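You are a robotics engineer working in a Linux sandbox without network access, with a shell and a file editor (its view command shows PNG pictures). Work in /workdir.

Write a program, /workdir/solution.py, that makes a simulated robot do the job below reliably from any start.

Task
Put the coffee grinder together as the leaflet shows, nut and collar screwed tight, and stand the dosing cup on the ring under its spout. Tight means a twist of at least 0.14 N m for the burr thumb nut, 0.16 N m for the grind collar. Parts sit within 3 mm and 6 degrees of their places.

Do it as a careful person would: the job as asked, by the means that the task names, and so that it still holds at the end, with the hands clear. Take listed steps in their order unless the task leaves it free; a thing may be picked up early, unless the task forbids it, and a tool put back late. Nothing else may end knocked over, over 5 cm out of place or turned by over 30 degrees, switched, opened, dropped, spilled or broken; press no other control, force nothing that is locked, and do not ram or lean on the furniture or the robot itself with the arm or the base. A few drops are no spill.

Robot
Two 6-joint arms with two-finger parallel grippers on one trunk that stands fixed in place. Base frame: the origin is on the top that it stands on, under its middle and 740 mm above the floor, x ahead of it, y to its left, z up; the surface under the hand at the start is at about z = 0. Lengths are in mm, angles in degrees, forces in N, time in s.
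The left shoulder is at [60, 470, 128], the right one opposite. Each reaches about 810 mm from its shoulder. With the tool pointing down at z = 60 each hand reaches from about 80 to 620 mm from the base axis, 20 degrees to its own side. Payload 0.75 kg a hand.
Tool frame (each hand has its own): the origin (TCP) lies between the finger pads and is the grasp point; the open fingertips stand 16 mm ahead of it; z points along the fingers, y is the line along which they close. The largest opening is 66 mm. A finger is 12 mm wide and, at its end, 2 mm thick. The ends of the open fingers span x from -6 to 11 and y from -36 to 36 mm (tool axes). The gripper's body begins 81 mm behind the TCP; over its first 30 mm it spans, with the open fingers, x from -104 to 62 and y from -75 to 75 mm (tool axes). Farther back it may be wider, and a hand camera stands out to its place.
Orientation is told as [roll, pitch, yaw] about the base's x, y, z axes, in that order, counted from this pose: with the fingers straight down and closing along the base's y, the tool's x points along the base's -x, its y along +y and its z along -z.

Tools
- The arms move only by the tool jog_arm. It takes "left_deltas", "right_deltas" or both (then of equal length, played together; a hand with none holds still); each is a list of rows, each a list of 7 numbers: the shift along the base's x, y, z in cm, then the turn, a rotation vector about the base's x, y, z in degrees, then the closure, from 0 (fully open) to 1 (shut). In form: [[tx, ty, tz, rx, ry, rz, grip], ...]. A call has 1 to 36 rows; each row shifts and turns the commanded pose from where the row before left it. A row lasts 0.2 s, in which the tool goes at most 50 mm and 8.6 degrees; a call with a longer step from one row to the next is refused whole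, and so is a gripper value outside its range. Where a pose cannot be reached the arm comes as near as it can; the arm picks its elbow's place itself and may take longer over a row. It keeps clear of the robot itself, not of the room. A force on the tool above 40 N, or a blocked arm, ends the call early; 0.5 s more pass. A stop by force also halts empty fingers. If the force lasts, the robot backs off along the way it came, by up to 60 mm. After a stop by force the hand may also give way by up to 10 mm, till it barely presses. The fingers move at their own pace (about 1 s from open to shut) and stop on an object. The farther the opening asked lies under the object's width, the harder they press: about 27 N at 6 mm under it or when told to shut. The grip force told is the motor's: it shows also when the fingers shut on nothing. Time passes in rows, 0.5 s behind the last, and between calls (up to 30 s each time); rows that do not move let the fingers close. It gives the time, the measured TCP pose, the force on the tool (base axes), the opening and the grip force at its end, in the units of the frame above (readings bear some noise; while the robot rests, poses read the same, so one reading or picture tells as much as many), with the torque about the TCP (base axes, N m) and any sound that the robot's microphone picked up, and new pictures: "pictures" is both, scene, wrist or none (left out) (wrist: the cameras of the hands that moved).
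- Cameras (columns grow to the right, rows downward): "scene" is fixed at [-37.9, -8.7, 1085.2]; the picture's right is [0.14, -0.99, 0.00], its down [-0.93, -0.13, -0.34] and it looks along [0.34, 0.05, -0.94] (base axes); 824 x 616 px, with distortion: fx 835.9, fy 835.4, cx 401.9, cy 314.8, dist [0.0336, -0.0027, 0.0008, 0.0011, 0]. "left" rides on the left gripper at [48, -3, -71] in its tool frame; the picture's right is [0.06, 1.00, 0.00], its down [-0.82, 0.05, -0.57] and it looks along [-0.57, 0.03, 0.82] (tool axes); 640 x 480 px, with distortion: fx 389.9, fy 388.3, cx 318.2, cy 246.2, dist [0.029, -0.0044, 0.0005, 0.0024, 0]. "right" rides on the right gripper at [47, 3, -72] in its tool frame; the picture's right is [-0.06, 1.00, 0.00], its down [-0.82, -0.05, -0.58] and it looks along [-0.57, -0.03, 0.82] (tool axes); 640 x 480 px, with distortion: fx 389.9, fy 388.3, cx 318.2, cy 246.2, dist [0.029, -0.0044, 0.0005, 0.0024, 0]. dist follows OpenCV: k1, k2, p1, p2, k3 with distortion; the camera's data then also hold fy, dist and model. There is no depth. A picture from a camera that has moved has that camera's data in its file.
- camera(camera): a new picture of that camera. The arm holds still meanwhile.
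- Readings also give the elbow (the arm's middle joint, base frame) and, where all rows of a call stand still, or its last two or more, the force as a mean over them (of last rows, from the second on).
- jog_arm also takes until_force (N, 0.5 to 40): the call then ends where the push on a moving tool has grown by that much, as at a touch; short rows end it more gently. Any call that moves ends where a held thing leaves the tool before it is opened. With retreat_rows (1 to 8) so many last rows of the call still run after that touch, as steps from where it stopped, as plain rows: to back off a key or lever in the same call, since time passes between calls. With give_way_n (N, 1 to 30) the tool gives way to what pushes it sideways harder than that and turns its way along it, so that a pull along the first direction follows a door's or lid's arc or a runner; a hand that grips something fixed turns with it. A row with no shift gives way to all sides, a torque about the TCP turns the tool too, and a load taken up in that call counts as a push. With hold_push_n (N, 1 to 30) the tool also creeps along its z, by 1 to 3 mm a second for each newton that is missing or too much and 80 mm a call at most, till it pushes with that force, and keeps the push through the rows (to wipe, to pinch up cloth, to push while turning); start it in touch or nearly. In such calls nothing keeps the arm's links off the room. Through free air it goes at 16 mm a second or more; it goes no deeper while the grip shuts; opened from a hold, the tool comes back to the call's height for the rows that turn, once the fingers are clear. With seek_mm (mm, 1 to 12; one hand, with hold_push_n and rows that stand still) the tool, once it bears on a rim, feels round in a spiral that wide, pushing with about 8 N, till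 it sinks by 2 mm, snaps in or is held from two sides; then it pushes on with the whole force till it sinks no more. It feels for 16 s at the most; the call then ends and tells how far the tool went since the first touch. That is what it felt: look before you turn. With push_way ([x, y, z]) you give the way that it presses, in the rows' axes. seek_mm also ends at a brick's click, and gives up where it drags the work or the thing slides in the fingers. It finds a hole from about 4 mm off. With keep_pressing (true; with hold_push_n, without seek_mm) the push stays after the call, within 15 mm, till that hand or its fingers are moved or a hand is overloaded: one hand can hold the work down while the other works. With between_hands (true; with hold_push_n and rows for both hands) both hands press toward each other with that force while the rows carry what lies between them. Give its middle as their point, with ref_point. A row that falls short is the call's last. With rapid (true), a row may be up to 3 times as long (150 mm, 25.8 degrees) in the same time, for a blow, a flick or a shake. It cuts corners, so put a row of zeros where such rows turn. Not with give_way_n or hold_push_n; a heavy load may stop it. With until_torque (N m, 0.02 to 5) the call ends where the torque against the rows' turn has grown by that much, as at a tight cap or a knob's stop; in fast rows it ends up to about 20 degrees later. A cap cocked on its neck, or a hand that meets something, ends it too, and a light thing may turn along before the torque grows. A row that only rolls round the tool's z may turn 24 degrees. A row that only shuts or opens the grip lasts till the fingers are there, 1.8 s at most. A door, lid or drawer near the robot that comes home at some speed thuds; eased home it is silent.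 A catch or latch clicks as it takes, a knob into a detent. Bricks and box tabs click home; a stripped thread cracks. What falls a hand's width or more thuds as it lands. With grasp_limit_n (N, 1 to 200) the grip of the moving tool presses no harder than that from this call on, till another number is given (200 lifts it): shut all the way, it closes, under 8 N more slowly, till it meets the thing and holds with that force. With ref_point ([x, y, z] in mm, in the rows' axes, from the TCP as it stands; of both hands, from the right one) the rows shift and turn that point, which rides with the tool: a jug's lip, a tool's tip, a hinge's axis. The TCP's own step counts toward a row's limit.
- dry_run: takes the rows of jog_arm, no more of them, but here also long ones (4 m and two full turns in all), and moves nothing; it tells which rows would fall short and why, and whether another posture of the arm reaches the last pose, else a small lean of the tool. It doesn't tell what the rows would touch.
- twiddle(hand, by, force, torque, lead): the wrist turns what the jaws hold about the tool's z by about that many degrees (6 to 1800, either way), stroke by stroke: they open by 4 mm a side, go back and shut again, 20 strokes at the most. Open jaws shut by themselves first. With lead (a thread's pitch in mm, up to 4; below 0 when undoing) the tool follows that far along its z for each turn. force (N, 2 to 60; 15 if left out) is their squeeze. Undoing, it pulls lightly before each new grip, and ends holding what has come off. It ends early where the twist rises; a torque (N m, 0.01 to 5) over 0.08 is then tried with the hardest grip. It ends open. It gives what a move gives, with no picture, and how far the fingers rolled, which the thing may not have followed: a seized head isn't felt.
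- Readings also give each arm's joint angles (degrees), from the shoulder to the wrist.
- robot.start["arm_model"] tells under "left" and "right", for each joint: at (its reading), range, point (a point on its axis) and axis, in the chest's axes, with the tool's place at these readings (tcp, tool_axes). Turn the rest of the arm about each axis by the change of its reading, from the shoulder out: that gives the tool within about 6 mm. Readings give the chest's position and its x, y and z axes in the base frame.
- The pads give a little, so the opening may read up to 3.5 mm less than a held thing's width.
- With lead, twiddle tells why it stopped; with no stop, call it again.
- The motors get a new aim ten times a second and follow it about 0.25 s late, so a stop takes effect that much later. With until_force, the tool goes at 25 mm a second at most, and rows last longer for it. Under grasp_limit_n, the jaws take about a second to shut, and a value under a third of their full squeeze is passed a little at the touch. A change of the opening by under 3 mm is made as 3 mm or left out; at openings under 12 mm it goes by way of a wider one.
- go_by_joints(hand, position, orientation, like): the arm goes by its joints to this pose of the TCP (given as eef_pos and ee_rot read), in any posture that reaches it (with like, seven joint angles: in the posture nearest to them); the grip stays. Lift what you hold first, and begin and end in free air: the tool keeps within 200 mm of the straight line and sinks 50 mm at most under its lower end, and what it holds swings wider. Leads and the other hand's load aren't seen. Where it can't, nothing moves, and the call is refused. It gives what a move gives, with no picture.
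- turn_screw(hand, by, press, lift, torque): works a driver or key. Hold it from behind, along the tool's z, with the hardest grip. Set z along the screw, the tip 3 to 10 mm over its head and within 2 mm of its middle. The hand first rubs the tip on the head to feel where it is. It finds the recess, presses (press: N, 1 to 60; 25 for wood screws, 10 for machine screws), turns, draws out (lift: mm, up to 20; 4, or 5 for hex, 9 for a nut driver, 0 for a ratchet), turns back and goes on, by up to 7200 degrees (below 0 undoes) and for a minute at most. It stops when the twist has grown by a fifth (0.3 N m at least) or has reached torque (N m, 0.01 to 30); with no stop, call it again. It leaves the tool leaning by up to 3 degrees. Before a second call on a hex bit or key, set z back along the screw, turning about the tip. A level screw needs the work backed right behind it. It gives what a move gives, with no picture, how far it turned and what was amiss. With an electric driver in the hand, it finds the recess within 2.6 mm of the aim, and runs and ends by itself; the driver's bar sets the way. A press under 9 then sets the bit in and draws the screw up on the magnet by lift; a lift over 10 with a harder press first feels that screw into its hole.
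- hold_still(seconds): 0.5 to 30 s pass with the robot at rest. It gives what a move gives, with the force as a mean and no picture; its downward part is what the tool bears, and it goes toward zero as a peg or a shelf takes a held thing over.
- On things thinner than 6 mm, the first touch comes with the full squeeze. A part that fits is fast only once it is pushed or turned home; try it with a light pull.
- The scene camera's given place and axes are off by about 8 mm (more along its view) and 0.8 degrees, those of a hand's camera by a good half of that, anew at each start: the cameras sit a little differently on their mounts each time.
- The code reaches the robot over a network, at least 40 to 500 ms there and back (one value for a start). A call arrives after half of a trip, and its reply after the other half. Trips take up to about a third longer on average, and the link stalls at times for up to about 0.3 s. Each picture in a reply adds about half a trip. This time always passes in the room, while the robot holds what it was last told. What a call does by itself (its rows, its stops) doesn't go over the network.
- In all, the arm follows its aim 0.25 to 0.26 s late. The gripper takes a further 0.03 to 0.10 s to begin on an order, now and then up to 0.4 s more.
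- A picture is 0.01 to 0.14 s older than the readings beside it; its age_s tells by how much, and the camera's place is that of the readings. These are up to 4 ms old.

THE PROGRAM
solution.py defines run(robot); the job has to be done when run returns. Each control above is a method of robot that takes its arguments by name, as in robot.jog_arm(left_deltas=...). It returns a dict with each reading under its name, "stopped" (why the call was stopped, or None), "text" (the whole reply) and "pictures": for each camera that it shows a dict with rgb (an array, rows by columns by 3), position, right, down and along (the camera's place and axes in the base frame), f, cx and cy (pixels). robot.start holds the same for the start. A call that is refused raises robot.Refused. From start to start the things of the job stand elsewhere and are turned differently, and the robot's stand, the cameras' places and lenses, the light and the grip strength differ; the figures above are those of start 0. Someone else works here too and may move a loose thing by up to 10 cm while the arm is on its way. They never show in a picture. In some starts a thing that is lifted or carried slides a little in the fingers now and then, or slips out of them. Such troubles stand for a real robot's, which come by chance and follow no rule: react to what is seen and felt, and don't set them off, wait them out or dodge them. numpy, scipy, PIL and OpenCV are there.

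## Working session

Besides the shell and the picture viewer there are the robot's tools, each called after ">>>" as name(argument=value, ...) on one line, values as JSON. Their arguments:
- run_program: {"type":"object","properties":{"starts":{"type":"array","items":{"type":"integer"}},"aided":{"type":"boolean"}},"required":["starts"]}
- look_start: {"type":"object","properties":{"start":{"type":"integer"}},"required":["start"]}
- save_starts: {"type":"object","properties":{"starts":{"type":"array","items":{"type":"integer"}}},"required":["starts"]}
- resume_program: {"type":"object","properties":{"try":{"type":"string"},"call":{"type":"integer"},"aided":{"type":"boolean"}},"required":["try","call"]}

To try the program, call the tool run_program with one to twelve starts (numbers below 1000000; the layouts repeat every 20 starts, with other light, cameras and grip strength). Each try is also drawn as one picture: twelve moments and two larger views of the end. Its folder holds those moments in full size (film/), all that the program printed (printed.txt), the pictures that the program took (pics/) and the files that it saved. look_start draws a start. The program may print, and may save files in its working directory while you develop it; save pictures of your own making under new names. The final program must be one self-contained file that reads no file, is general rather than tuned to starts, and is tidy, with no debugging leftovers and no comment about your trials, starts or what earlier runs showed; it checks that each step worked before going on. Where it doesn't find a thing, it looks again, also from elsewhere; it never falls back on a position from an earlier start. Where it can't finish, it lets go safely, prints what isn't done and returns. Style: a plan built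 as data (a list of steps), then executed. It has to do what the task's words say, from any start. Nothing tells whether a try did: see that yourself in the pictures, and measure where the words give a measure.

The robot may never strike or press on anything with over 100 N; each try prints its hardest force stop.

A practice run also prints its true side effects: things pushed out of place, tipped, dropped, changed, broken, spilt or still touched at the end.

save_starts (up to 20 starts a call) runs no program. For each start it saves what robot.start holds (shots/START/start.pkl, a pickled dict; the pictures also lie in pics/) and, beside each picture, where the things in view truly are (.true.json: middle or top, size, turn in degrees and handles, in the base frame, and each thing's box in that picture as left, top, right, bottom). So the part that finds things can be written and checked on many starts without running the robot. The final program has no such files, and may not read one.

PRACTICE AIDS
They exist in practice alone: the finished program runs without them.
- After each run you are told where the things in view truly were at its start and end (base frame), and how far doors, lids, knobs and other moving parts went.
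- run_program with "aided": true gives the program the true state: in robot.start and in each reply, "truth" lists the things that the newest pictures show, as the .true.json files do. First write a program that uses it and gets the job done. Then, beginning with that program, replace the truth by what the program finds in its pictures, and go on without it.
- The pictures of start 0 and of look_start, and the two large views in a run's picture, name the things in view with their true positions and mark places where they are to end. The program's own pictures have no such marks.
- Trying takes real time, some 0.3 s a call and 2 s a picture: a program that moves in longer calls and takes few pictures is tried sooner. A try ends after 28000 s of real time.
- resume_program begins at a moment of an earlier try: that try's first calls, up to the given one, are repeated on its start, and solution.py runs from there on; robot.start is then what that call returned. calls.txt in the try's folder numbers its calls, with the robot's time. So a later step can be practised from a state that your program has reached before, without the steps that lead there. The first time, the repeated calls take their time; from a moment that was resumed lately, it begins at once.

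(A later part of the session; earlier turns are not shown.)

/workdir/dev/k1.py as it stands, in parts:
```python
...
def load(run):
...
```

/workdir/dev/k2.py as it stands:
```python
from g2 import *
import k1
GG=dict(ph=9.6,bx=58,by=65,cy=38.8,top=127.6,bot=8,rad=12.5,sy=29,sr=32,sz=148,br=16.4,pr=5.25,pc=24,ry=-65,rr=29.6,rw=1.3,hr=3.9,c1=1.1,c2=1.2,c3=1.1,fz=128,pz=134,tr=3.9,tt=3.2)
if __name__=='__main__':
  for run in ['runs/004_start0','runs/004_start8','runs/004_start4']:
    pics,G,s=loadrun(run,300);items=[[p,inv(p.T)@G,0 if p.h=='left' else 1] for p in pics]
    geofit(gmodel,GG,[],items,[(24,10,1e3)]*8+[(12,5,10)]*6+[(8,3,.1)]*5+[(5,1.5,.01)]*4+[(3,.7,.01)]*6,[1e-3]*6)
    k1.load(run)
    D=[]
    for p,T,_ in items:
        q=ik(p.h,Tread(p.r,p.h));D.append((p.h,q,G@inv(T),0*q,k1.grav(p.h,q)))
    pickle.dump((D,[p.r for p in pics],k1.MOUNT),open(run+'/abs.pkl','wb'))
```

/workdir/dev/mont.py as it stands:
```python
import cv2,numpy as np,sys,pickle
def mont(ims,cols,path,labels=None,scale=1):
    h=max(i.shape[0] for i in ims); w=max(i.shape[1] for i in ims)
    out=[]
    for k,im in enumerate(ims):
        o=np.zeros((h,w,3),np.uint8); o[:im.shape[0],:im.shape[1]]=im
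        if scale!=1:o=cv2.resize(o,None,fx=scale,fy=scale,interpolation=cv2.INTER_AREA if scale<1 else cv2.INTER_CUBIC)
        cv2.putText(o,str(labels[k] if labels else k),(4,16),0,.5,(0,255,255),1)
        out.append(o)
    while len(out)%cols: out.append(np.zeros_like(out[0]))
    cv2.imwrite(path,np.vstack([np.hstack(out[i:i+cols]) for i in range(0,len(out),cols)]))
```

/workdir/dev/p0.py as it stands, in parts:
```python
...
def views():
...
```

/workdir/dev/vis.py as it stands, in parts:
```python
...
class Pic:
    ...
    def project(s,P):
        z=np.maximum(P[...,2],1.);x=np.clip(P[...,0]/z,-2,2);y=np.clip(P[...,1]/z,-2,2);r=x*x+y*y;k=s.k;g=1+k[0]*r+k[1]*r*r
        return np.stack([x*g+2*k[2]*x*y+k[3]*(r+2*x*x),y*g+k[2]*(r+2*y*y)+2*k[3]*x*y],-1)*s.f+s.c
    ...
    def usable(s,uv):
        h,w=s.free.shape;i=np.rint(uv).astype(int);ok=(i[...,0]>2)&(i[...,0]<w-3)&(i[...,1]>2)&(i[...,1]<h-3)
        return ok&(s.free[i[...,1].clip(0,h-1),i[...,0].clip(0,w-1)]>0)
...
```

View /workdir/pics/a.png

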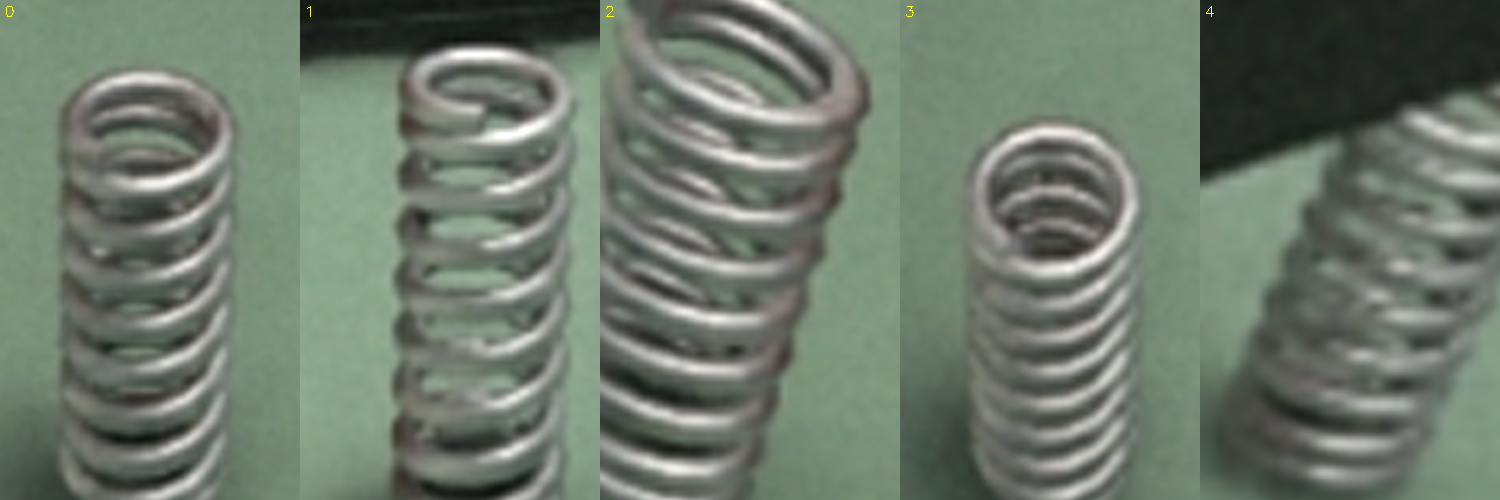

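```bash
mkdir -p /workdir/src /workdir/exp; cd /workdir/src
cat > 10_geometry.py <<'E'
"""Assembles the coffee grinder with two arms and their wrist cameras.

Edge models of the things are fitted to the pictures. One least-squares map holds the places
of the things and the errors of the arms and cameras. PLAN, at the end, lists the steps.
Lengths are in mm, joint angles in radians, other angles in degrees.
"""
from dataclasses import dataclass
from functools import cached_property
from itertools import product

import cv2
import numpy as np
from scipy.spatial.transform import Rotation

DEG = np.pi / 180
X, Y, Z = np.eye(3)


class Trouble(Exception):
    """A step, or one try at it, did not work."""


# ---------------------------------------------------------------- rigid motions

def norm(v):
    return np.linalg.norm(v, axis=-1)


def unit(v):
    return v / np.maximum(norm(v), 1e-9)[..., None]


def frame(rotation, position):
    T = np.eye(4)
    T[:3, :3], T[:3, 3] = rotation, position
    return T


def shift(position):
    return frame(np.eye(3), position)


def exp(twist):
    return frame(cv2.Rodrigues(np.float64(twist[3:]))[0], twist[:3])


def log(T):
    return np.concatenate([T[:3, 3], Rotation.from_matrix(T[:3, :3]).as_rotvec()])


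def turn(axis, degrees):
    return exp(np.r_[0, 0, 0, axis * degrees * DEG])


def inv(T):
    return frame(T[:3, :3].T, -T[:3, :3].T @ T[:3, 3])


def apply(T, points):
    return np.asarray(points, float) @ T[:3, :3].T + T[:3, 3]


def adjoint(T):
    R, (x, y, z) = T[:3, :3], T[:3, 3]
    A = np.zeros((6, 6))
    A[:3, :3] = A[3:, 3:] = R
    A[:3, 3:] = np.array([[0, -z, y], [z, 0, -x], [-y, x, 0]]) @ R
    return A


def spread(across, along, lean, spin):
    """Standard deviations of a pose, across and along its z axis."""
    return np.array([across, across, along, lean * DEG, lean * DEG, spin * DEG])


def bearing(v):
    return np.arctan2(v[1], v[0]) / DEG


def between(a, b):
    return np.arccos(np.clip(unit(a) @ unit(b), -1, 1)) / DEG


def tool_pose(position, yaw, tilt):
    """Fingers down, then tipped about their closing line to point towards the yaw."""
    return shift(position) @ turn(Z, yaw) @ turn(Y, 180 - tilt)


# ---------------------------------------------------------------- kinematics

SIDE = {"left": 1, "right": -1}
UPPER_ARM, FOREARM, HAND = np.array([59.5, 0, 300]), 300, 199.8
JOINT_AXES = (2, 1, 1, 2, 1, 2)
JOINT_STEPS = (0 * Z, 0 * Z, UPPER_ARM, FOREARM * Z, 0 * Z, HAND * Z)
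JOINT_RANGE = np.array([[-150, -85, 33, -130, 15, -165], [150, 66, 160, 130, 122, 165]]) * DEG


def chain(q):
    """The frames of the six joints, from the shoulder, for one or many postures."""
    q = np.asarray(q)
    frames, T = [], np.eye(4)
    for joint, (axis, step) in enumerate(zip(JOINT_AXES, JOINT_STEPS)):
        M = np.tile(shift(step), q.shape[:-1] + (1, 1))
        i, j = (axis + 1) % 3, (axis + 2) % 3
        M[..., i, i] = M[..., j, j] = np.cos(q[..., joint])
        M[..., j, i] = np.sin(q[..., joint])
        M[..., i, j] = -M[..., j, i]
        T = T @ M
        frames.append(T)
    return frames


def posture(T):
    """The elbow-up joint angles for a tool pose seen from the shoulder; NaN if out of reach."""
    wrist = T[:3, 3] - HAND * T[:3, 2]
    upper, crook = norm(UPPER_ARM), np.arctan2(UPPER_ARM[0], UPPER_ARM[2])
    cosine = (wrist @ wrist - upper ** 2 - FOREARM ** 2) / (2 * upper * FOREARM)
    if abs(cosine) > 1:
        return np.full(6, np.nan)
    bend, swing = np.arccos(cosine), np.arctan2(wrist[1], wrist[0])
    lift = (np.arctan2(norm(wrist[:2]), wrist[2]) - crook
            - np.arctan2(FOREARM * np.sin(bend), upper + FOREARM * cosine))
    M = (turn(Z, swing / DEG) @ turn(Y, (lift + bend + crook) / DEG)).T @ frame(T[:3, :3], 0)
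    return np.array([swing, lift, bend + crook, np.arctan2(M[1, 2], M[0, 2]),
                     np.arccos(np.clip(M[2, 2], -1, 1)), np.arctan2(M[2, 1], -M[2, 0])])


def in_range(q):
    return bool(np.all((q >= JOINT_RANGE[0]) & (q <= JOINT_RANGE[1])))


class Rig:
    """Where an arm and its camera truly are: errors of its base, joint zeros and camera mount."""
    SIGMA = np.r_[spread(5, 4, .6, .6), np.array([.8, .8, 1.2, 3, 2.5, 2]) * DEG, spread(4, 8, 1, 1)]

    def __init__(self, hand):
        side = SIDE[hand]
        self.shoulder = np.array([60, 470 * side, 127.9])
        along, right = unit(np.array([-.574, .035 * side, .818])), np.array([.06 * side, .998, 0])
        down = unit(np.cross(along, right))
        self.design = frame(np.c_[np.cross(down, along), down, along], [47.5, -2.9 * side, -72])
        self.correct(np.zeros(18))

    def correct(self, errors):
        self.errors = errors
        self.base = shift(self.shoulder) @ exp(errors[:6])
        self.mount = self.design @ exp(errors[12:])

    def frames(self, q):
        return [self.base @ T for T in chain(q + self.errors[6:12])]

    def tool(self, q):
        return self.frames(q)[-1]

    def joints(self, T):
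        return posture(inv(self.base) @ T) - self.errors[6:12]

    def twists(self, q):
        """The tool pose and its world twists for the errors of the base and of each joint."""
        frames = np.array(self.frames(q))
        axes = frames[range(6), :3, JOINT_AXES]
        joints = np.hstack([np.cross(frames[:, :3, 3], axes), axes]).T
        return frames[-1], np.hstack([adjoint(shift(self.base[:3, 3])), joints])
E
cd /workdir; cat > /tmp/a.py <<'E'
import sys;sys.path.insert(0,'/workdir/dev')
from p0 import *
V=views();ims=[];G=[t for p in V for t in p.truth if t['name']=='coffee grinder'][0];Gt=T_(Rz(np.radians(G['yaw'])),[*G['centre'][:2],0])
c=[]
for p in V:
    T=inv(p.T)@Gt;e=inv(T)[:3,3];uv=p.project(apply(T,[[0,-50,95]]))
    if p.usable(uv).all():c.append((np.linalg.norm(e-[0,-50,95]),p,T,e,uv[0]))
c.sort(key=lambda a:a[0])
print([(int(a[0]),a[3].round().tolist()) for a in c[:14]])
for d,p,T,e,cc in c[:8]:
    k=d/120;M=np.array([[-k,0,190+k*cc[0]],[0,-k,190+k*cc[1]]]);ims.append(cv2.warpAffine(p.rgb[...,::-1].copy(),M,(380,380),flags=cv2.INTER_CUBIC))
mont(ims,4,'pics/a.png')
E
python3 /tmp/a.py
```

```text
[(212, [-203.0, -90.0, 144.0]), (217, [136.0, 1.0, 256.0]), (220, [-132.0, -102.0, 264.0]), (220, [-216.0, -94.0, 101.0]), (234, [0.0, -184.0, 288.0]), (235, [-57.0, 61.0, 295.0]), (250, [-250.0, -37.0, 89.0]), (251, [103.0, -80.0, 323.0]), (252, [-145.0, -5.0, 297.0]), (283, [-155.0, -19.0, 331.0]), (284, [-229.0, -32.0, 262.0]), (284, [-268.0, -140.0, 129.0]), (287, [229.0, -18.0, 267.0]), (290, [-166.0, -123.0, 321.0])]
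```

View /workdir/pics/a.png

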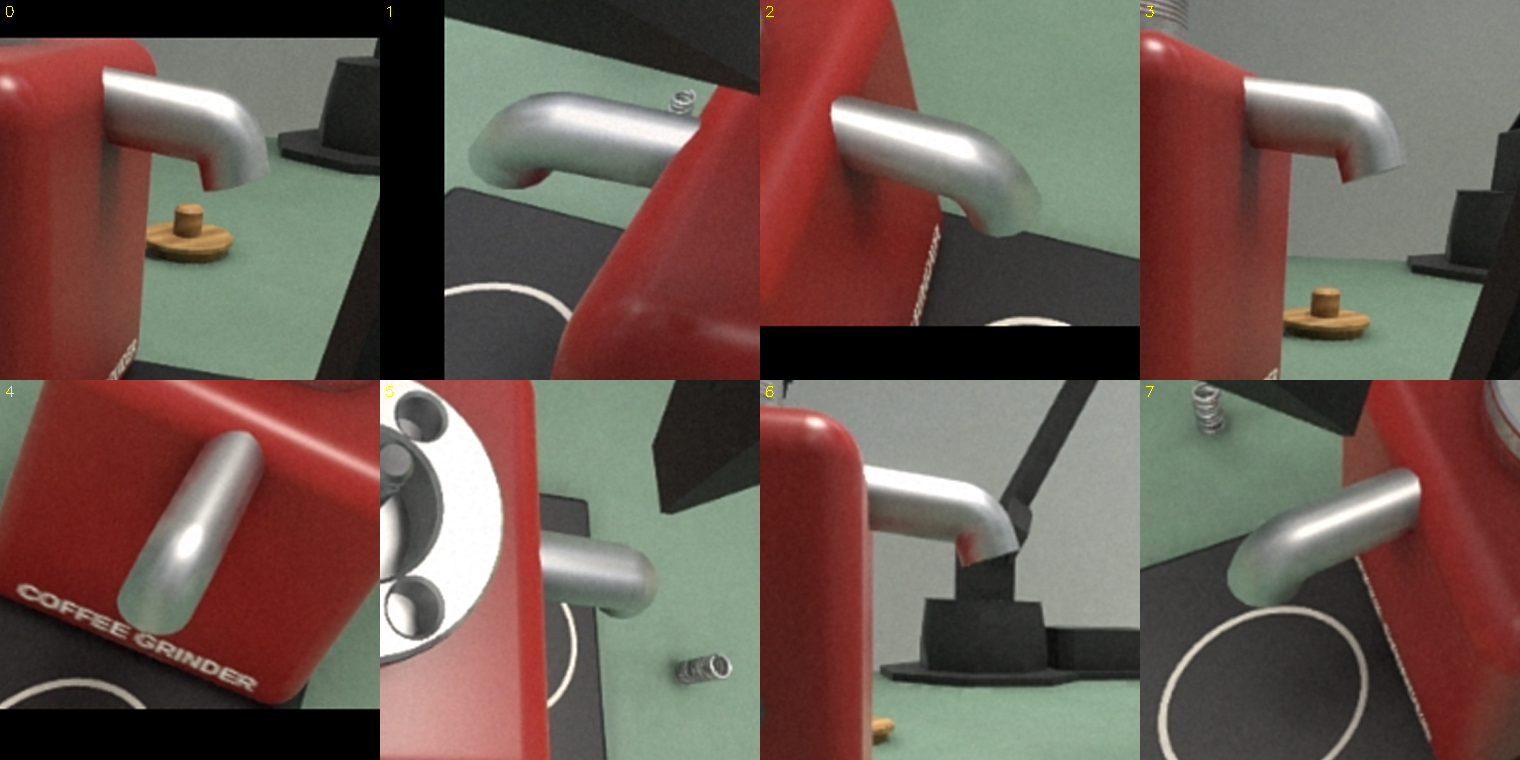

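```bash
cd /workdir/src
cat > 20_shapes.py <<'E'


# ---------------------------------------------------------------- shapes
# A shape tells its edges as seen from an eye (rows of a point and a direction)
# and the signed distance of points from its surface.

def circle(centre, radius, count):
    angle = (np.arange(count) + .5) * 2 * np.pi / count
    out = np.c_[np.cos(angle), np.sin(angle), 0 * angle]
    return np.hstack([centre + radius * out, np.cross(Z, out)])


def segment(a, b, count):
    a, b = np.asarray(a, float), np.asarray(b, float)
    share = (np.arange(count)[:, None] + .5) / count
    return np.hstack([a + (b - a) * share, np.tile(unit(b - a), (count, 1))])


def flanks(centre, low, high, eye, count):
    """The two outlines of a cone given by its (radius, height) at both ends."""
    (r0, z0), (r1, z1), e = low, high, eye - centre
    cosine = (r0 + (r0 - r1) * (z0 - e[2]) / (z1 - z0)) / max(norm(e[:2]), 1e-6)
    if abs(cosine) >= 1:
        return []
    angles = np.arctan2(e[1], e[0]) + np.array([1, -1]) * np.arccos(cosine)
    ways = np.c_[np.cos(angles), np.sin(angles), 0 * angles]
    return [segment(centre + r0 * u + z0 * Z, centre + r1 * u + z1 * Z, count) for u in ways]


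def capsule_distance(points, a, b, radius):
    a, b = np.asarray(a, float), np.asarray(b, float)
    share = np.clip((points - a) @ (b - a) / ((b - a) @ (b - a)), 0, 1)
    return norm(points - a - share[..., None] * (b - a)) - radius


class Box:
    """A box with rounded edges."""

    def __init__(self, centre, half, fillet):
        self.centre, self.core, self.fillet = np.array(centre, float), np.array(half) - fillet, fillet
        self.radius = norm(np.array(half))

    def edges(self, eye):
        lines = []
        for axis, si, sj in product(range(3), (1, -1), (1, -1)):
            i, j = (axis + 1) % 3, (axis + 2) % 3
            middle = self.centre.copy()
            middle[[i, j]] += self.core[[i, j]] * (si, sj)
            e, half = (eye - middle)[[i, j]], self.core[axis] * np.eye(3)[axis]
            opening = np.arccos(min(self.fillet / norm(e), 1))
            for angle in np.arctan2(e[1], e[0]) + np.array([opening, -opening]):
                if np.cos(angle) * si > 0 and np.sin(angle) * sj > 0:
                    middle[[i, j]] += self.fillet * np.cos(angle), self.fillet * np.sin(angle)
                    lines.append(segment(middle - half, middle + half, 1 + int(self.core[axis] / 4)))
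                    break
        return np.vstack(lines)

    def distance(self, points):
        over = abs(points - self.centre) - self.core
        return norm(np.maximum(over, 0)) + np.minimum(over.max(-1), 0) - self.fillet


class Turned:
    """A body of revolution: its (radius, height) outline, and which corners and sides show."""
    GRID, PAD = 5, 6

    def __init__(self, outline, rims, sides):
        self.outline, self.rims, self.sides = np.array(outline, float), rims, sides
        self.widest, self.height = self.outline.max(0)
        self.centre, self.radius = Z * self.height / 2, np.hypot(self.widest, self.height / 2)

    def edges(self, eye):
        corners = self.outline
        lines = [circle(corners[i, 1] * Z, corners[i, 0], int(24 + corners[i, 0])) for i in self.rims]
        for i in self.sides:
            count = 3 + int(abs(corners[i + 1, 1] - corners[i, 1]) / 3)
            lines += flanks(0 * Z, corners[i], corners[i + 1], eye, count)
        return np.vstack(lines)

    @cached_property
    def field(self):
        size = np.int32((np.array([self.height, self.widest]) + 2 * self.PAD) * self.GRID)
        solid = np.zeros(size, np.uint8)
        cv2.fillPoly(solid, [np.int32((self.outline + (0, self.PAD)) * self.GRID * 8)], 1, shift=3)
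        outside, inside = (cv2.distanceTransform(m, cv2.DIST_L2, 0) for m in (1 - solid, solid))
        return (outside - np.maximum(inside - 1, 0)) / self.GRID

    def distance(self, points):
        cell = np.stack([points[..., 2] + self.PAD, norm(points[..., :2])], -1) * self.GRID
        near = np.clip(cell, 0, np.array(self.field.shape) - 1)
        i = np.rint(near).astype(int)
        beyond = norm(cell - near) / self.GRID
        value = self.field[i[..., 0], i[..., 1]]
        return np.where(beyond > 0, np.maximum(np.hypot(value, beyond), value + .7 * beyond), value)


class Grinder:
    """The grinder about the foot of its axis, with its spout towards -y."""
    SEAT, FLOOR, POCKET_FLOOR, SHAFT_TOP = 148, 128, 134, 170
    POCKETS = [apply(turn(Z, angle), 24 * X) for angle in (90, 210, 330)]
    RING = np.array([0, -94, 9.6])
    SPOUT = [(0, -50, 105), (0, -83, 100), (0, -91, 90)]
    plate = Box([0, -29, 4.8], [62, 107, 4.8], 2)
    body = Box([0, 9.8, 67.8], [58, 65, 59.8], 12.5)
    seat = Turned([(0, 120), (32, 120), (32, 146.9), (30.9, 148), (17.6, 148), (16.4, 146.8), (16.4, 128),
                   (3.9, 128), (3.9, 169.3), (3.2, 170), (0, 170)], rims=[2, 3, 4, 5, 6, 9], sides=[])
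    centre, radius = np.array([0, -20., 70]), 150

    def edges(self, eye):
        lines = [part.edges(eye) for part in (self.plate, self.body, self.seat)]
        lines += [circle(self.RING, radius, 40) for radius in (28.3, 30.9)]
        for pocket in self.POCKETS:
            lines += [circle(pocket + z * Z, radius, 16) for radius, z in ((6.35, 148), (5.25, 146.9), (5.25, 134))]
        return np.vstack(lines + flanks(0 * Z, (3.9, 138), (3.9, 168), eye, 10))

    def distance(self, points):
        z = points[..., 2]
        seat = self.seat.distance(points)
        for pocket in self.POCKETS:
            wall = 5.25 + np.maximum(z - 146.9, 0) - norm(points[..., :2] - pocket[:2])
            seat = np.maximum(seat, np.minimum(np.minimum(wall, z - self.POCKET_FLOOR), 7))
        spout = [capsule_distance(points, a, b, 10.5) for a, b in zip(self.SPOUT, self.SPOUT[1:])]
        return np.min([self.plate.distance(points), self.body.distance(points), seat] + spout, axis=0)


class Fingers:
    """The fingers at one opening, in the tool frame."""
    TIP, PAD_X = 15.6, 3
    centre, radius = np.array([3., 0, 0]), 60

    def __init__(self, opening):
        self.opening = opening

    def corners(self, side, depth):
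        """The cross-section of a finger at this depth behind its tip."""
        x = (-1.09 - .363 * depth, 8.77 + .201 * depth)
        y = (self.opening / 2 + .102 * depth, self.opening / 2 + 1.86 + .438 * depth)
        return np.array([(x[i], side * y[j], self.TIP - depth) for i, j in ((0, 0), (1, 0), (1, 1), (0, 1))])

    def edges(self, eye):
        lines = []
        for side in (1, -1):
            at = self.corners
            lines += [segment(at(side, 2)[0], at(side, 55)[0], 24), segment(at(side, 1)[2], at(side, 26)[2], 16),
                      segment(at(side, 0)[0] + X, at(side, 0)[1] - X, 8)]
        return np.vstack(lines)

    def distance(self, points):
        return np.full(points.shape[:-1], np.inf)

    def hulls(self):
        return [np.vstack([self.corners(side, 0), self.corners(side, 60), self.corners(side, 75)[0],
                           (10, side * (self.opening / 2 + 60), -55)]) for side in (1, -1)]


SHAPES = {
    "spring": Turned([(0, 0), (4.9, 0), (4.9, 25.4), (0, 25.4)], rims=[1, 2], sides=[1]),
    "cone": Turned([(4.2, 0), (12.95, 0), (12.95, 3.4), (9.05, 17.6), (9.05, 34), (4.2, 34)],
                   rims=[1, 4, 5], sides=[1, 2, 3]),
    "nut": Turned([(0, 0), (10, 0), (10, 13.2), (8.65, 15), (0, 15)], rims=[1, 2, 3], sides=[1]),
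    "ring": Turned([(13.3, 0), (15.7, 0), (15.7, 20.5), (29, 20.5), (29, 30), (16, 30)],
                   rims=[0, 1, 3, 4, 5], sides=[1, 3]),
    "collar": Turned([(32.5, 0), (36.3, 0), (36.3, 36), (28.9, 36), (28.9, 52), (21.7, 52), (21.7, 34), (32.5, 33)],
                     rims=[1, 2, 3, 4, 5, 6], sides=[1, 3]),
    "hopper": Turned([(15, 0), (20.7, 0), (20.7, 11.7), (29, 11.7), (29, 68), (25.9, 68), (25.9, 14.7)],
                     rims=[1, 3, 4, 5], sides=[1, 3]),
    "lid": Turned([(0, 0), (25, 0), (25, 6), (29, 6), (29, 11), (9, 11), (9, 27), (8, 28), (0, 28)],
                  rims=[1, 3, 4, 5, 6], sides=[1, 3, 5]),
    "cup": Turned([(0, 0), (27, 0), (27, 58), (26.2, 58), (24, 2), (0, 2)], rims=[1, 2, 3], sides=[1]),
}
E
cat > 30_vision.py <<'E'


# ---------------------------------------------------------------- fitting edge models to pictures

class Picture:
    """A wrist picture with the joint angles of both arms at that time."""
    TONES = np.float32([[.33, .33, .33], [-.5, 1, -.5], [.45, 0, -.45]])
    BINS = 8

    def __init__(self, data, hand, joints):
        self.rgb, self.hand, self.joints = data["rgb"], hand, joints
        self.focal = np.array([data["f"], data["fy"]])
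        self.middle = np.array([data["cx"], data["cy"]])
        self.lens = np.array(data["dist"])
        self.free = np.ones(self.rgb.shape[:2], np.uint8)

    @cached_property
    def tone(self):
        """Log brightness, greenness and warmth."""
        return np.log(cv2.GaussianBlur(np.float32(self.rgb), (0, 0), .7) + 30) @ self.TONES.T

    @cached_property
    def ridges(self):
        """How well each pixel bears out an edge, for each direction of the edge's normal."""
        gx, gy = (cv2.Sobel(self.tone, cv2.CV_32F, *order, scale=1 / 8) for order in ((1, 0), (0, 1)))
        xx, xy, yy = (gx * gx).sum(2), (gx * gy).sum(2), (gy * gy).sum(2)
        maps = []
        for angle in np.arange(self.BINS) * 2 * np.pi / self.BINS:
            aligned = np.maximum((xx - yy) * float(np.cos(angle)) + 2 * xy * float(np.sin(angle)), 0)
            strength = (aligned / (xx + yy + .025 ** 2)) ** 2
            maps.append(cv2.GaussianBlur(strength, (0, 0), 1) * self.free)
        return np.array(maps)

    def project(self, points):
        depth = np.maximum(points[..., 2], 1.)
        x, y = np.clip(points[..., 0] / depth, -2, 2), np.clip(points[..., 1] / depth, -2, 2)
        r, (k1, k2, p1, p2, _) = x * x + y * y, self.lens
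        gain = 1 + k1 * r + k2 * r * r
        return np.stack([x * gain + 2 * p1 * x * y + p2 * (r + 2 * x * x),
                         y * gain + p1 * (r + 2 * y * y) + 2 * p2 * x * y], -1) * self.focal + self.middle

    def rays(self, pixels):
        plain = (np.float64(pixels).reshape(-1, 1, 2) - self.middle) / self.focal
        xy = cv2.undistortPoints(plain, np.eye(3), self.lens).reshape(-1, 2)
        return unit(np.c_[xy, np.ones(len(xy))])

    def read(self, image, pixels):
        i = np.rint(pixels).astype(int)
        return image[i[..., 1].clip(0, image.shape[0] - 1), i[..., 0].clip(0, image.shape[1] - 1)]

    def usable(self, pixels):
        inside = (pixels > 3) & (pixels < np.array(self.free.shape[::-1]) - 4)
        return inside.all(-1) & (self.read(self.free, pixels) > 0)

    def hide(self, points, margin):
        """Leaves out the outline of these points, given in the camera's frame."""
        points = points[points[:, 2] > 5]
        if len(points) > 2:
            hull = cv2.convexHull(np.int32(self.project(points)))
            cv2.fillPoly(self.free, [hull], 0)
            cv2.polylines(self.free, [hull], True, 0, 2 * margin + 1)

    def offsets(self, pixels, normals, width):
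        """How far the nearest edge lies along each normal, and how far it can be trusted."""
        reach = int(2.5 * width + 1.5)
        steps = np.arange(-reach - 2., reach + 3)
        line = pixels[:, None] + steps[:, None] * normals[:, None]
        sideways = normals[:, None, ::-1] * (1, -1)
        profile = sum(cv2.remap(self.tone, np.float32(line + k * sideways), None, cv2.INTER_LINEAR,
                                borderMode=cv2.BORDER_REPLICATE) for k in (-1.5, 0, 1.5)) / 3
        slope = norm(profile[:, 2:] - profile[:, :-2]) / 2
        before, here, after = slope[:, :-2], slope[:, 1:-1], slope[:, 2:]
        peak = (here > before) & (here >= after) & self.usable(line[:, 2:-2])
        place = steps[2:-2] + peak * (before - after) / np.minimum(before - 2 * here + after, -1e-9) / 2
        weight = (peak * here ** 2 / (here ** 2 + .03 ** 2) * np.sqrt(here / .1).clip(0, 1.5)
                  * np.exp(-.5 * (place / width) ** 2))
        total = weight.sum(1)
        return (weight * place).sum(1) / (total + 1e-12), total / (total + .15)


RAY_STEPS = np.cumsum(np.linspace(.6, 9, 50))


def visible_edges(shape, pose, others):
    """The edges that neither the shape nor the other (shape, pose) pairs hide; poses in the camera's frame."""
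    eye = inv(pose)[:3, 3]
    lines = shape.edges(eye)
    for blocker, where in [(shape, pose), *others]:
        start = apply(inv(where) @ pose, lines[:, :3])
        towards = inv(where)[:3, 3] - start
        way, length = unit(towards), norm(towards)
        closest = ((blocker.centre - start) * way).sum(1).clip(0, length)
        near = np.flatnonzero(norm(start + closest[:, None] * way - blocker.centre) < blocker.radius)
        if len(near):
            steps = np.maximum(closest[near] - blocker.radius, 0)[:, None] + RAY_STEPS
            steps = np.minimum(steps, length[near, None])[:, :int(12 + 3.2 * blocker.radius ** .5)]
            hit = (blocker.distance(start[near, None] + steps[..., None] * way[near, None]) < -.25).any(1)
            lines = np.delete(lines, near[hit], axis=0)
    return lines[apply(pose, lines[:, :3])[:, 2] > 20]


def imaged(picture, pose, lines):
    """The pixels of edges and their normals in the picture."""
    pixels = picture.project(apply(pose, lines[:, :3]))
    along = unit(picture.project(apply(pose, lines[:, :3] + .1 * lines[:, 3:])) - pixels)
    return pixels, along[:, ::-1] * (1, -1)


def pixel_slopes(picture, pose, points, normals):
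    """How far points move along the normals in the picture for a twist of their body."""
    seen = apply(pose, points)
    scaled = normals * picture.focal / seen[:, 2:]
    slope = np.c_[scaled, -(scaled * seen[:, :2]).sum(1) / seen[:, 2]] @ pose[:3, :3]
    return np.hstack([slope, np.cross(points, slope)])


@dataclass
class Fit:
    """A pose in the camera's frame; the picture asks for rows @ twist = values."""
    pose: np.ndarray
    rows: np.ndarray
    values: np.ndarray
    support: float
    count: int
    surprise: float


def slide(picture, shape, pose, covariance, others):
    """Shifts the outline over the picture, as far as the covariance allows, to where it fits best."""
    lines = visible_edges(shape, pose, others)
    if len(lines) < 12:
        return 0, pose
    pixels, normals = imaged(picture, pose, lines[::1 + len(lines) // 160])
    slopes = pixel_slopes(picture, pose, np.tile(shape.centre, (2, 1)), np.eye(2))
    doubt = slopes @ covariance @ slopes.T + .25 * np.eye(2)
    span = np.minimum(3.5 * np.sqrt(np.diag(doubt)), 70).astype(int) // 2
    moves = 2 * np.array(list(product(*(range(-s, s + 1) for s in span))))
    bins = np.rint(np.arctan2(normals[:, 1], normals[:, 0]) * picture.BINS / np.pi).astype(int) % picture.BINS
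    at = np.rint(pixels).astype(int) + moves[:, None]
    height, width = picture.free.shape
    found = picture.ridges[bins, at[..., 1].clip(0, height - 1), at[..., 0].clip(0, width - 1)]
    usable = picture.usable(at)
    score = (found * usable).sum(1) / (usable.sum(1) + .15 * len(pixels) + 5)
    score -= .004 * ((moves @ np.linalg.inv(doubt)) * moves).sum(1)
    best = score.argmax()
    return score[best], pose @ exp(covariance @ slopes.T @ np.linalg.solve(doubt, moves[best]))


def refine(picture, shape, pose, expected, covariance, others):
    """Draws the edges of a shape onto those of the picture."""
    prior = np.linalg.inv(covariance)
    for step, width in enumerate((3, 3, 2, 2, 1.4, 1.4, 1, 1, .8, .8, .8, .8)):
        if step in (0, 4, 8):
            lines = visible_edges(shape, pose, others)
            lines = lines[picture.usable(imaged(picture, pose, lines)[0])]
            if len(lines) < 12:
                return None
        pixels, normals = imaged(picture, pose, lines)
        offsets, trust = picture.offsets(pixels, normals, width)
        slopes = pixel_slopes(picture, pose, lines[:, :3], normals)
        weighted = slopes.T * trust / (.4 ** 2 * (1 + len(lines) / 40))
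        information, pull = weighted @ slopes, weighted @ offsets
        departure = log(inv(expected) @ pose)
        twist = np.linalg.solve(information + prior, pull - prior @ departure)
        pose = pose @ exp(twist)
    size, axes = np.linalg.eigh(information)
    root = np.sqrt(np.maximum(size, 1e-9))
    return Fit(pose, (axes * root).T, axes.T @ (pull - information @ twist) / root,
               trust.mean(), len(lines), float(np.sqrt(departure @ prior @ departure)))


def locate(picture, shape, guesses, covariance, others=(), keep=2):
    """The best fit that the guessed poses lead to, or None."""
    slid = sorted(((*slide(picture, shape, guess, covariance, others), guess) for guess in guesses),
                  key=lambda entry: -entry[0])
    fits = [refine(picture, shape, pose, guess, covariance, others) for _, pose, guess in slid[:keep]]
    return max(filter(None, fits), key=lambda fit: fit.support - .003 * fit.surprise ** 2, default=None)
E
cat > 40_world.py <<'E'


# ---------------------------------------------------------------- the map

class Place:
    """One stay of a thing: its pose in the world, or in the tool frame of the hand that holds it."""

    def __init__(self, pose, sigma, hand=None):
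        self.pose, self.expected, self.sigma, self.hand = pose, pose, sigma, hand


@dataclass(eq=False)
class Thing:
    kind: str
    shape: object
    place: Place = None
    fitted: bool = False


@dataclass
class Sight:
    hand: str
    joints: dict
    place: Place
    pose: np.ndarray
    rows: np.ndarray
    values: np.ndarray


STANDING = spread(30, .2, .2, .01)


class World:
    """The things and the rigs, adjusted together to everything that the cameras have seen."""
    JITTER, MISFIT = spread(.25, .25, .05, .05), spread(.08, .15, .15, .1)

    def __init__(self):
        self.rigs = {hand: Rig(hand) for hand in SIDE}
        self.things, self.sights = [], []
        self.slots = {hand: 18 * i + np.arange(18) for i, hand in enumerate(SIDE)}
        self.covariance = np.diag(np.tile(Rig.SIGMA, 2) ** 2)

    def pose(self, place, joints):
        return self.rigs[place.hand].tool(joints[place.hand]) @ place.pose if place.hand else place.pose

    def camera(self, picture):
        rig = self.rigs[picture.hand]
        return rig.tool(picture.joints[picture.hand]) @ rig.mount

    def predict(self, hand, joints, place):
        """A place's pose in a camera's frame, and its slopes for the errors of both rigs."""
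        rig, slopes = self.rigs[hand], np.zeros((6, 36))
        if place.hand == hand:
            seen = inv(rig.mount) @ place.pose
        else:
            pose, (tool, twists) = self.pose(place, joints), rig.twists(joints[hand])
            seen, into = inv(tool @ rig.mount) @ pose, adjoint(inv(pose))
            slopes[:, self.slots[hand][:12]] = -into @ twists
            if place.hand:
                slopes[:, self.slots[place.hand][:12]] = into @ self.rigs[place.hand].twists(joints[place.hand])[1]
        slopes[:, self.slots[hand][12:]] = -adjoint(inv(seen))
        return seen, slopes

    def noise(self, hand, place, seen):
        """What a single picture may differ by from the map."""
        jitter = adjoint(inv(seen)) * self.JITTER * (0 if place.hand == hand else 1)
        return jitter @ jitter.T + np.diag(self.MISFIT ** 2)

    def expect(self, picture, place):
        """Where a place should be in the camera's frame, with the covariance of that."""
        seen, slopes = self.predict(picture.hand, picture.joints, place)
        if place in self.slots:
            index, slopes = np.r_[:36, self.slots[place]], np.hstack([slopes, np.eye(6)])
            doubt = slopes @ self.covariance[np.ix_(index, index)] @ slopes.T
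        else:
            doubt = slopes @ self.covariance[:36, :36] @ slopes.T + np.diag(place.sigma ** 2)
        return seen, 2 * doubt + self.noise(picture.hand, place, seen)

    def blockers(self, picture, but=None):
        view = inv(self.camera(picture))
        return [(thing.shape, view @ self.pose(thing.place, picture.joints))
                for thing in self.things if thing is not but and thing.place]

    def record(self, picture, place, fit):
        noise = self.noise(picture.hand, place, fit.pose)
        whiten = np.linalg.inv(np.linalg.cholesky(np.eye(6) + fit.rows @ noise @ fit.rows.T))
        self.sights.append(Sight(picture.hand, picture.joints, place, fit.pose,
                                 whiten @ fit.rows, whiten @ fit.values))
        self.slots.setdefault(place, 36 + 6 * (len(self.slots) - 2) + np.arange(6))

    def adjust(self, rounds=2):
        """Robust Gauss-Newton steps over all rigs and places."""
        places = list(self.slots)[2:]
        weight = np.concatenate([Rig.SIGMA] * 2 + [place.sigma for place in places]) ** -2.
        for _ in range(rounds):
            departure = np.concatenate([rig.errors for rig in self.rigs.values()]
                                       + [log(inv(place.expected) @ place.pose) for place in places])
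            normal, pull = np.diag(weight), -weight * departure
            for sight in self.sights:
                seen, slopes = self.predict(sight.hand, sight.joints, sight.place)
                miss = sight.values - sight.rows @ log(inv(sight.pose) @ seen)
                rows, index = sight.rows @ np.hstack([slopes, np.eye(6)]), np.r_[:36, self.slots[sight.place]]
                trust = 1 / np.sqrt(1 + miss @ miss / 9)
                normal[np.ix_(index, index)] += trust * rows.T @ rows
                pull[index] += trust * rows.T @ miss
            self.covariance = np.linalg.inv(normal)
            step = self.covariance @ pull
            for hand, rig in self.rigs.items():
                rig.correct(rig.errors + step[self.slots[hand]])
            for place in places:
                place.pose = place.pose @ exp(step[self.slots[place]])

    def sight(self, picture, thing, least=.45):
        """Fits a thing near its expected pose and records it; returns the fit, or None."""
        seen, covariance = self.expect(picture, thing.place)
        fit = locate(picture, thing.shape, [seen], covariance, self.blockers(picture, thing))
        if fit is None or fit.support < least:
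            return None
        self.record(picture, thing.place, fit)
        return fit
E
cat > /workdir/build.py <<'E'
"build.py [exp.py]: concatenates src/*.py to lib.py and to solution.py (with an experiment appended, if given)"
import sys,glob
src=''.join(open(f).read() for f in sorted(glob.glob('/workdir/src/*.py')))
open('/workdir/dev/lib.py','w').write(src)
if len(sys.argv)>1:
    extra='' if sys.argv[1]=='final' else ''.join('\n\n'+open(f).read() for f in sys.argv[1:])
    open('/workdir/solution.py','w').write(src+extra)
E
cd /workdir; python3 build.py; cat > dev/t0.py <<'E'
import sys,pickle,time;sys.path.insert(0,'/workdir/dev')
from lib import *
from mont import mont
np.set_printoptions(precision=2,suppress=True,linewidth=190)
def readq(r,h):
    T=frame(Rotation.from_euler('xyz',r[h+'_ee_rot'],degrees=True).as_matrix()@np.diag([-1.,1,-1]),np.array(r[h+'_eef_pos'])-[60,470*SIDE[h],127.9]);return posture(T)
def show(pic,shape,pose,others=(),size=380,whole=False,im=None):
    L=visible_edges(shape,pose,others);uv=imaged(pic,pose,L)[0]
    if whole or not len(uv):c=np.array([320,240]);w=640
    else:c=(uv.max(0)+uv.min(0))/2;w=min(max((uv.max(0)-uv.min(0)).max()*1.25,40),640)
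    k=size/w;M=np.array([[-k,0,size/2+k*c[0]],[0,-k,size/2+k*c[1]]])
    im=cv2.warpAffine((255*(pic.rgb[...,::-1]/255.)**.7).astype(np.uint8),M,(size,size),flags=cv2.INTER_CUBIC)
    for u,ok in zip(uv@M[:,:2].T+M[:,2],pic.usable(uv)):cv2.circle(im,tuple(np.rint(u*8).astype(int).tolist()),7,(255,0,255) if ok else (0,200,255),-1,cv2.LINE_AA,3)
    return im
def gpose(t): return shift([*t['centre'][:2],0])@turn(Z,t['yaw'])@shift([0,29,0])
if __name__=='__main__':
  for run in ['runs/004_start0','runs/004_start4','runs/004_start8']:
    s,L=pickle.load(open(run+'/log.pkl','rb'));W=World();ims=[]
    tr=[t for t in s['truth'] if t['name']=='coffee grinder'][0]
    G=Thing('grinder',Grinder(),Place(gpose(tr),spread(10,.2,.2,5)));W.things.append(G);t0=time.time()
    for h in SIDE:
        V=[l['r'] for l in L if l['h']==h and l['r'].get('pictures')];fp=Place(np.eye(4),spread(.02,.02,.02,.02),h)
        for r in V[0:5:2]:
            pic=Picture(r['pictures'][h],h,{k:readq(r,k) for k in SIDE});F=Fingers(r[h+'_width']);seen,cov=W.expect(pic,fp)
            gs=[shift(d*Z)@seen for d in ((-12,-6,0,6,12) if fp not in W.slots else (0,))]
            fit=locate(pic,F,gs,cov,keep=5);print(h,round(r[h+'_width']),round(fit.support,2),round(fit.surprise,1),end='; ');W.record(pic,fp,fit);W.adjust()
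        print();sup=[]
        for r in V[5:]:
            pic=Picture(r['pictures'][h],h,{k:readq(r,k) for k in SIDE})
            for hull in Fingers(r[h+'_width']).hulls():pic.hide(apply(inv(W.rigs[h].mount),hull),4)
            fit=W.sight(pic,G,.3);W.adjust();sup.append((round(fit.support*100),round(fit.surprise,1)) if fit else None)
            if fit and len(sup)in(1,5):ims.append(show(pic,G.shape,fit.pose))
        print(*sup)
    for h in SIDE:e=W.rigs[h].errors;print(h,e[:3],e[3:12]/DEG,e[12:15],e[15:]/DEG)
    print(log(inv(gpose(tr))@G.place.pose),time.time()-t0)
    d=[]
    for sg in W.sights:
        if sg.place is G.place:seen=W.predict(sg.hand,sg.joints,sg.place)[0];a=apply(seen,148*Z);b=apply(sg.pose,148*Z);d.append(a-b)
    print('seat resid (cam frame)',np.std(d,0))
  mont(ims,4,'pics/a.png')
E
python3 dev/t0.py
```

```text
left 66 0.9 0.9; left 33 0.91 0.8; left 10 0.89 0.7; 
None None (75, 0.6) (79, 1.3) (83, 1.4) (81, 1.9) (74, 2.8) (81, 1.8) (81, 1.3) (83, 1.1) (75, 2.0) (78, 1.1) (80, 0.8) (82, 1.1) (82, 1.3) (81, 0.7) (74, 1.8) (76, 1.8) (81, 2.2) (77, 1.3) (77, 2.1) (79, 1.1) (81, 0.9) (82, 1.6) (79, 1.4) (77, 3.3) (79, 1.4) (79, 0.9) (77, 1.7) (80, 1.1) (79, 0.9) (80, 1.4) (82, 1.2) (80, 1.6)
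right 66 0.91 0.9; right 33 0.91 0.6; right 10 0.91 0.5; 
None None (82, 0.8) (78, 2.0) (76, 1.5) (82, 2.0) (80, 1.5) (76, 2.3) (77, 1.6) (81, 3.1) (76, 2.5) (76, 1.8) (81, 1.3) (73, 1.1) (81, 2.4) (80, 1.8) (75, 1.1) (76, 0.7) (75, 1.7) (74, 0.7) (75, 1.4) (78, 1.9) (82, 1.3) (76, 0.9) (76, 1.8) (82, 1.4) (79, 1.1) (76, 1.7) (81, 1.0) (77, 1.7) (78, 2.4) (79, 1.4) (76, 1.0) (74, 1.5)
left [-0.03  1.8   3.56] [ 0.2   0.15  0.14  0.25  0.26 -0.42 -0.51  0.72 -0.86] [2.12 4.59 6.99] [ 0.23 -0.01 -0.38]
right [-0.2  -2.11  2.34] [-0.1   0.18 -0.15 -0.27  0.33 -0.57  1.67  0.07 -0.47] [ 2.01  4.76 -1.7 ] [ 0.37 -0.01  0.33]
[-1.22  0.9  -0.01  0.   -0.    0.01] 9.180224180221558
seat resid (cam frame) [0.37 0.31 0.72]
left 66 0.9 0.6; left 33 0.9 0.9; left 10 0.89 0.8; 
None None (80, 1.2) (75, 1.5) (78, 1.8) (80, 1.3) (79, 1.5) (73, 1.1) (77, 0.7) (83, 0.4) (78, 1.1) (72, 1.3) (79, 2.2) (81, 1.1) (79, 1.1) (75, 1.9) (76, 1.0) (82, 1.0) (77, 1.2) (76, 2.1) (76, 1.8) (76, 1.5) (77, 2.1) (79, 0.7) (76, 1.3) (72, 1.2) (80, 0.8) (77, 0.9) (77, 3.2) (74, 0.8) (68, 2.7) (83, 0.5) (79, 1.3) (81, 0.8)
right 66 0.88 0.6; right 33 0.91 0.5; right 10 0.91 0.6; 
None None (81, 1.7) (75, 1.7) (78, 2.2) (75, 3.6) (82, 1.2) (79, 2.3) (81, 2.0) (82, 1.4) (72, 2.4) (77, 1.8) (75, 1.3) (75, 1.9) (75, 0.9) (75, 0.7) (79, 2.4) (82, 1.2) (77, 1.1) (77, 1.5) (74, 1.6) (74, 0.8) (73, 1.4) (76, 1.7) (73, 1.0) (79, 1.2) (75, 1.7) (77, 0.8) (76, 0.7) (78, 2.0) (78, 1.1) (76, 1.1) (76, 1.2) (80, 0.8)
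left [-4.84  2.51  2.57] [ 0.4   0.3  -0.34 -0.6  -0.04 -0.47  3.03 -2.13  1.77] [ 2.64 -0.94 12.69] [0.59 0.27 0.07]
right [ 3.73 -3.84  2.7 ] [ 0.26 -0.58 -0.71 -1.26  0.82 -0.25  6.52  0.02  0.64] [-0.58  1.73  0.17] [ 0.41 -0.22 -0.35]
[-4.33 -5.45 -0.01  0.   -0.   -0.  ] 8.862978458404541
seat resid (cam frame) [0.42 0.37 0.65]
left 66 0.91 1.4; left 33 0.9 0.6; left 10 0.9 0.6; 
None None (71, 1.6) (76, 1.7) (80, 2.4) (76, 3.6) (76, 1.6) (76, 3.2) (78, 1.4) (79, 1.9) (81, 1.5) (75, 1.9) (83, 1.6) (73, 0.9) (81, 1.3) (76, 1.4) (80, 1.3) (81, 3.3) (78, 2.1) (79, 3.9) (75, 1.1) (75, 1.2) (82, 1.6) (71, 1.1) (76, 1.3) (73, 1.7) (80, 2.9) (78, 1.1) (82, 1.7) (81, 4.1) (79, 1.7) (76, 1.6) (81, 1.0) (73, 1.4)
right 66 0.91 0.3; right 33 0.91 0.8; right 10 0.91 0.5; 
None None (59, 1.4) (80, 6.8) (76, 6.7) (71, 6.3) (79, 1.5) (77, 1.7) (71, 3.6) (78, 1.2) (77, 1.4) (75, 2.0) (77, 1.1) (76, 1.8) (79, 1.7) (80, 2.1) (77, 1.2) (76, 1.2) (78, 2.0) (74, 1.3) (76, 1.6) (78, 1.9) (75, 1.2) (74, 1.4) (78, 1.6) (76, 1.3) (72, 2.4) (81, 0.6) (79, 1.7) (74, 1.5) (78, 0.6) (69, 1.0) (77, 0.7) (76, 1.4)
left [ 2.02 -0.88  2.35] [ 0.95  0.54 -0.22 -0.4  -0.52 -0.25  3.94  3.06  2.16] [-4.83 -5.59 -3.77] [-0.04 -0.22 -0.16]
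right [-0.99 -0.14  4.62] [-0.42 -0.12  0.47  0.83  0.43 -0.27 -1.83 -1.26 -3.73] [-1.18  0.39 -8.99] [-0.03  0.03  0.21]
[-3.46 -4.75 -0.02  0.    0.    0.02] 8.221522569656372
seat resid (cam frame) [0.46 0.46 2.11]
```

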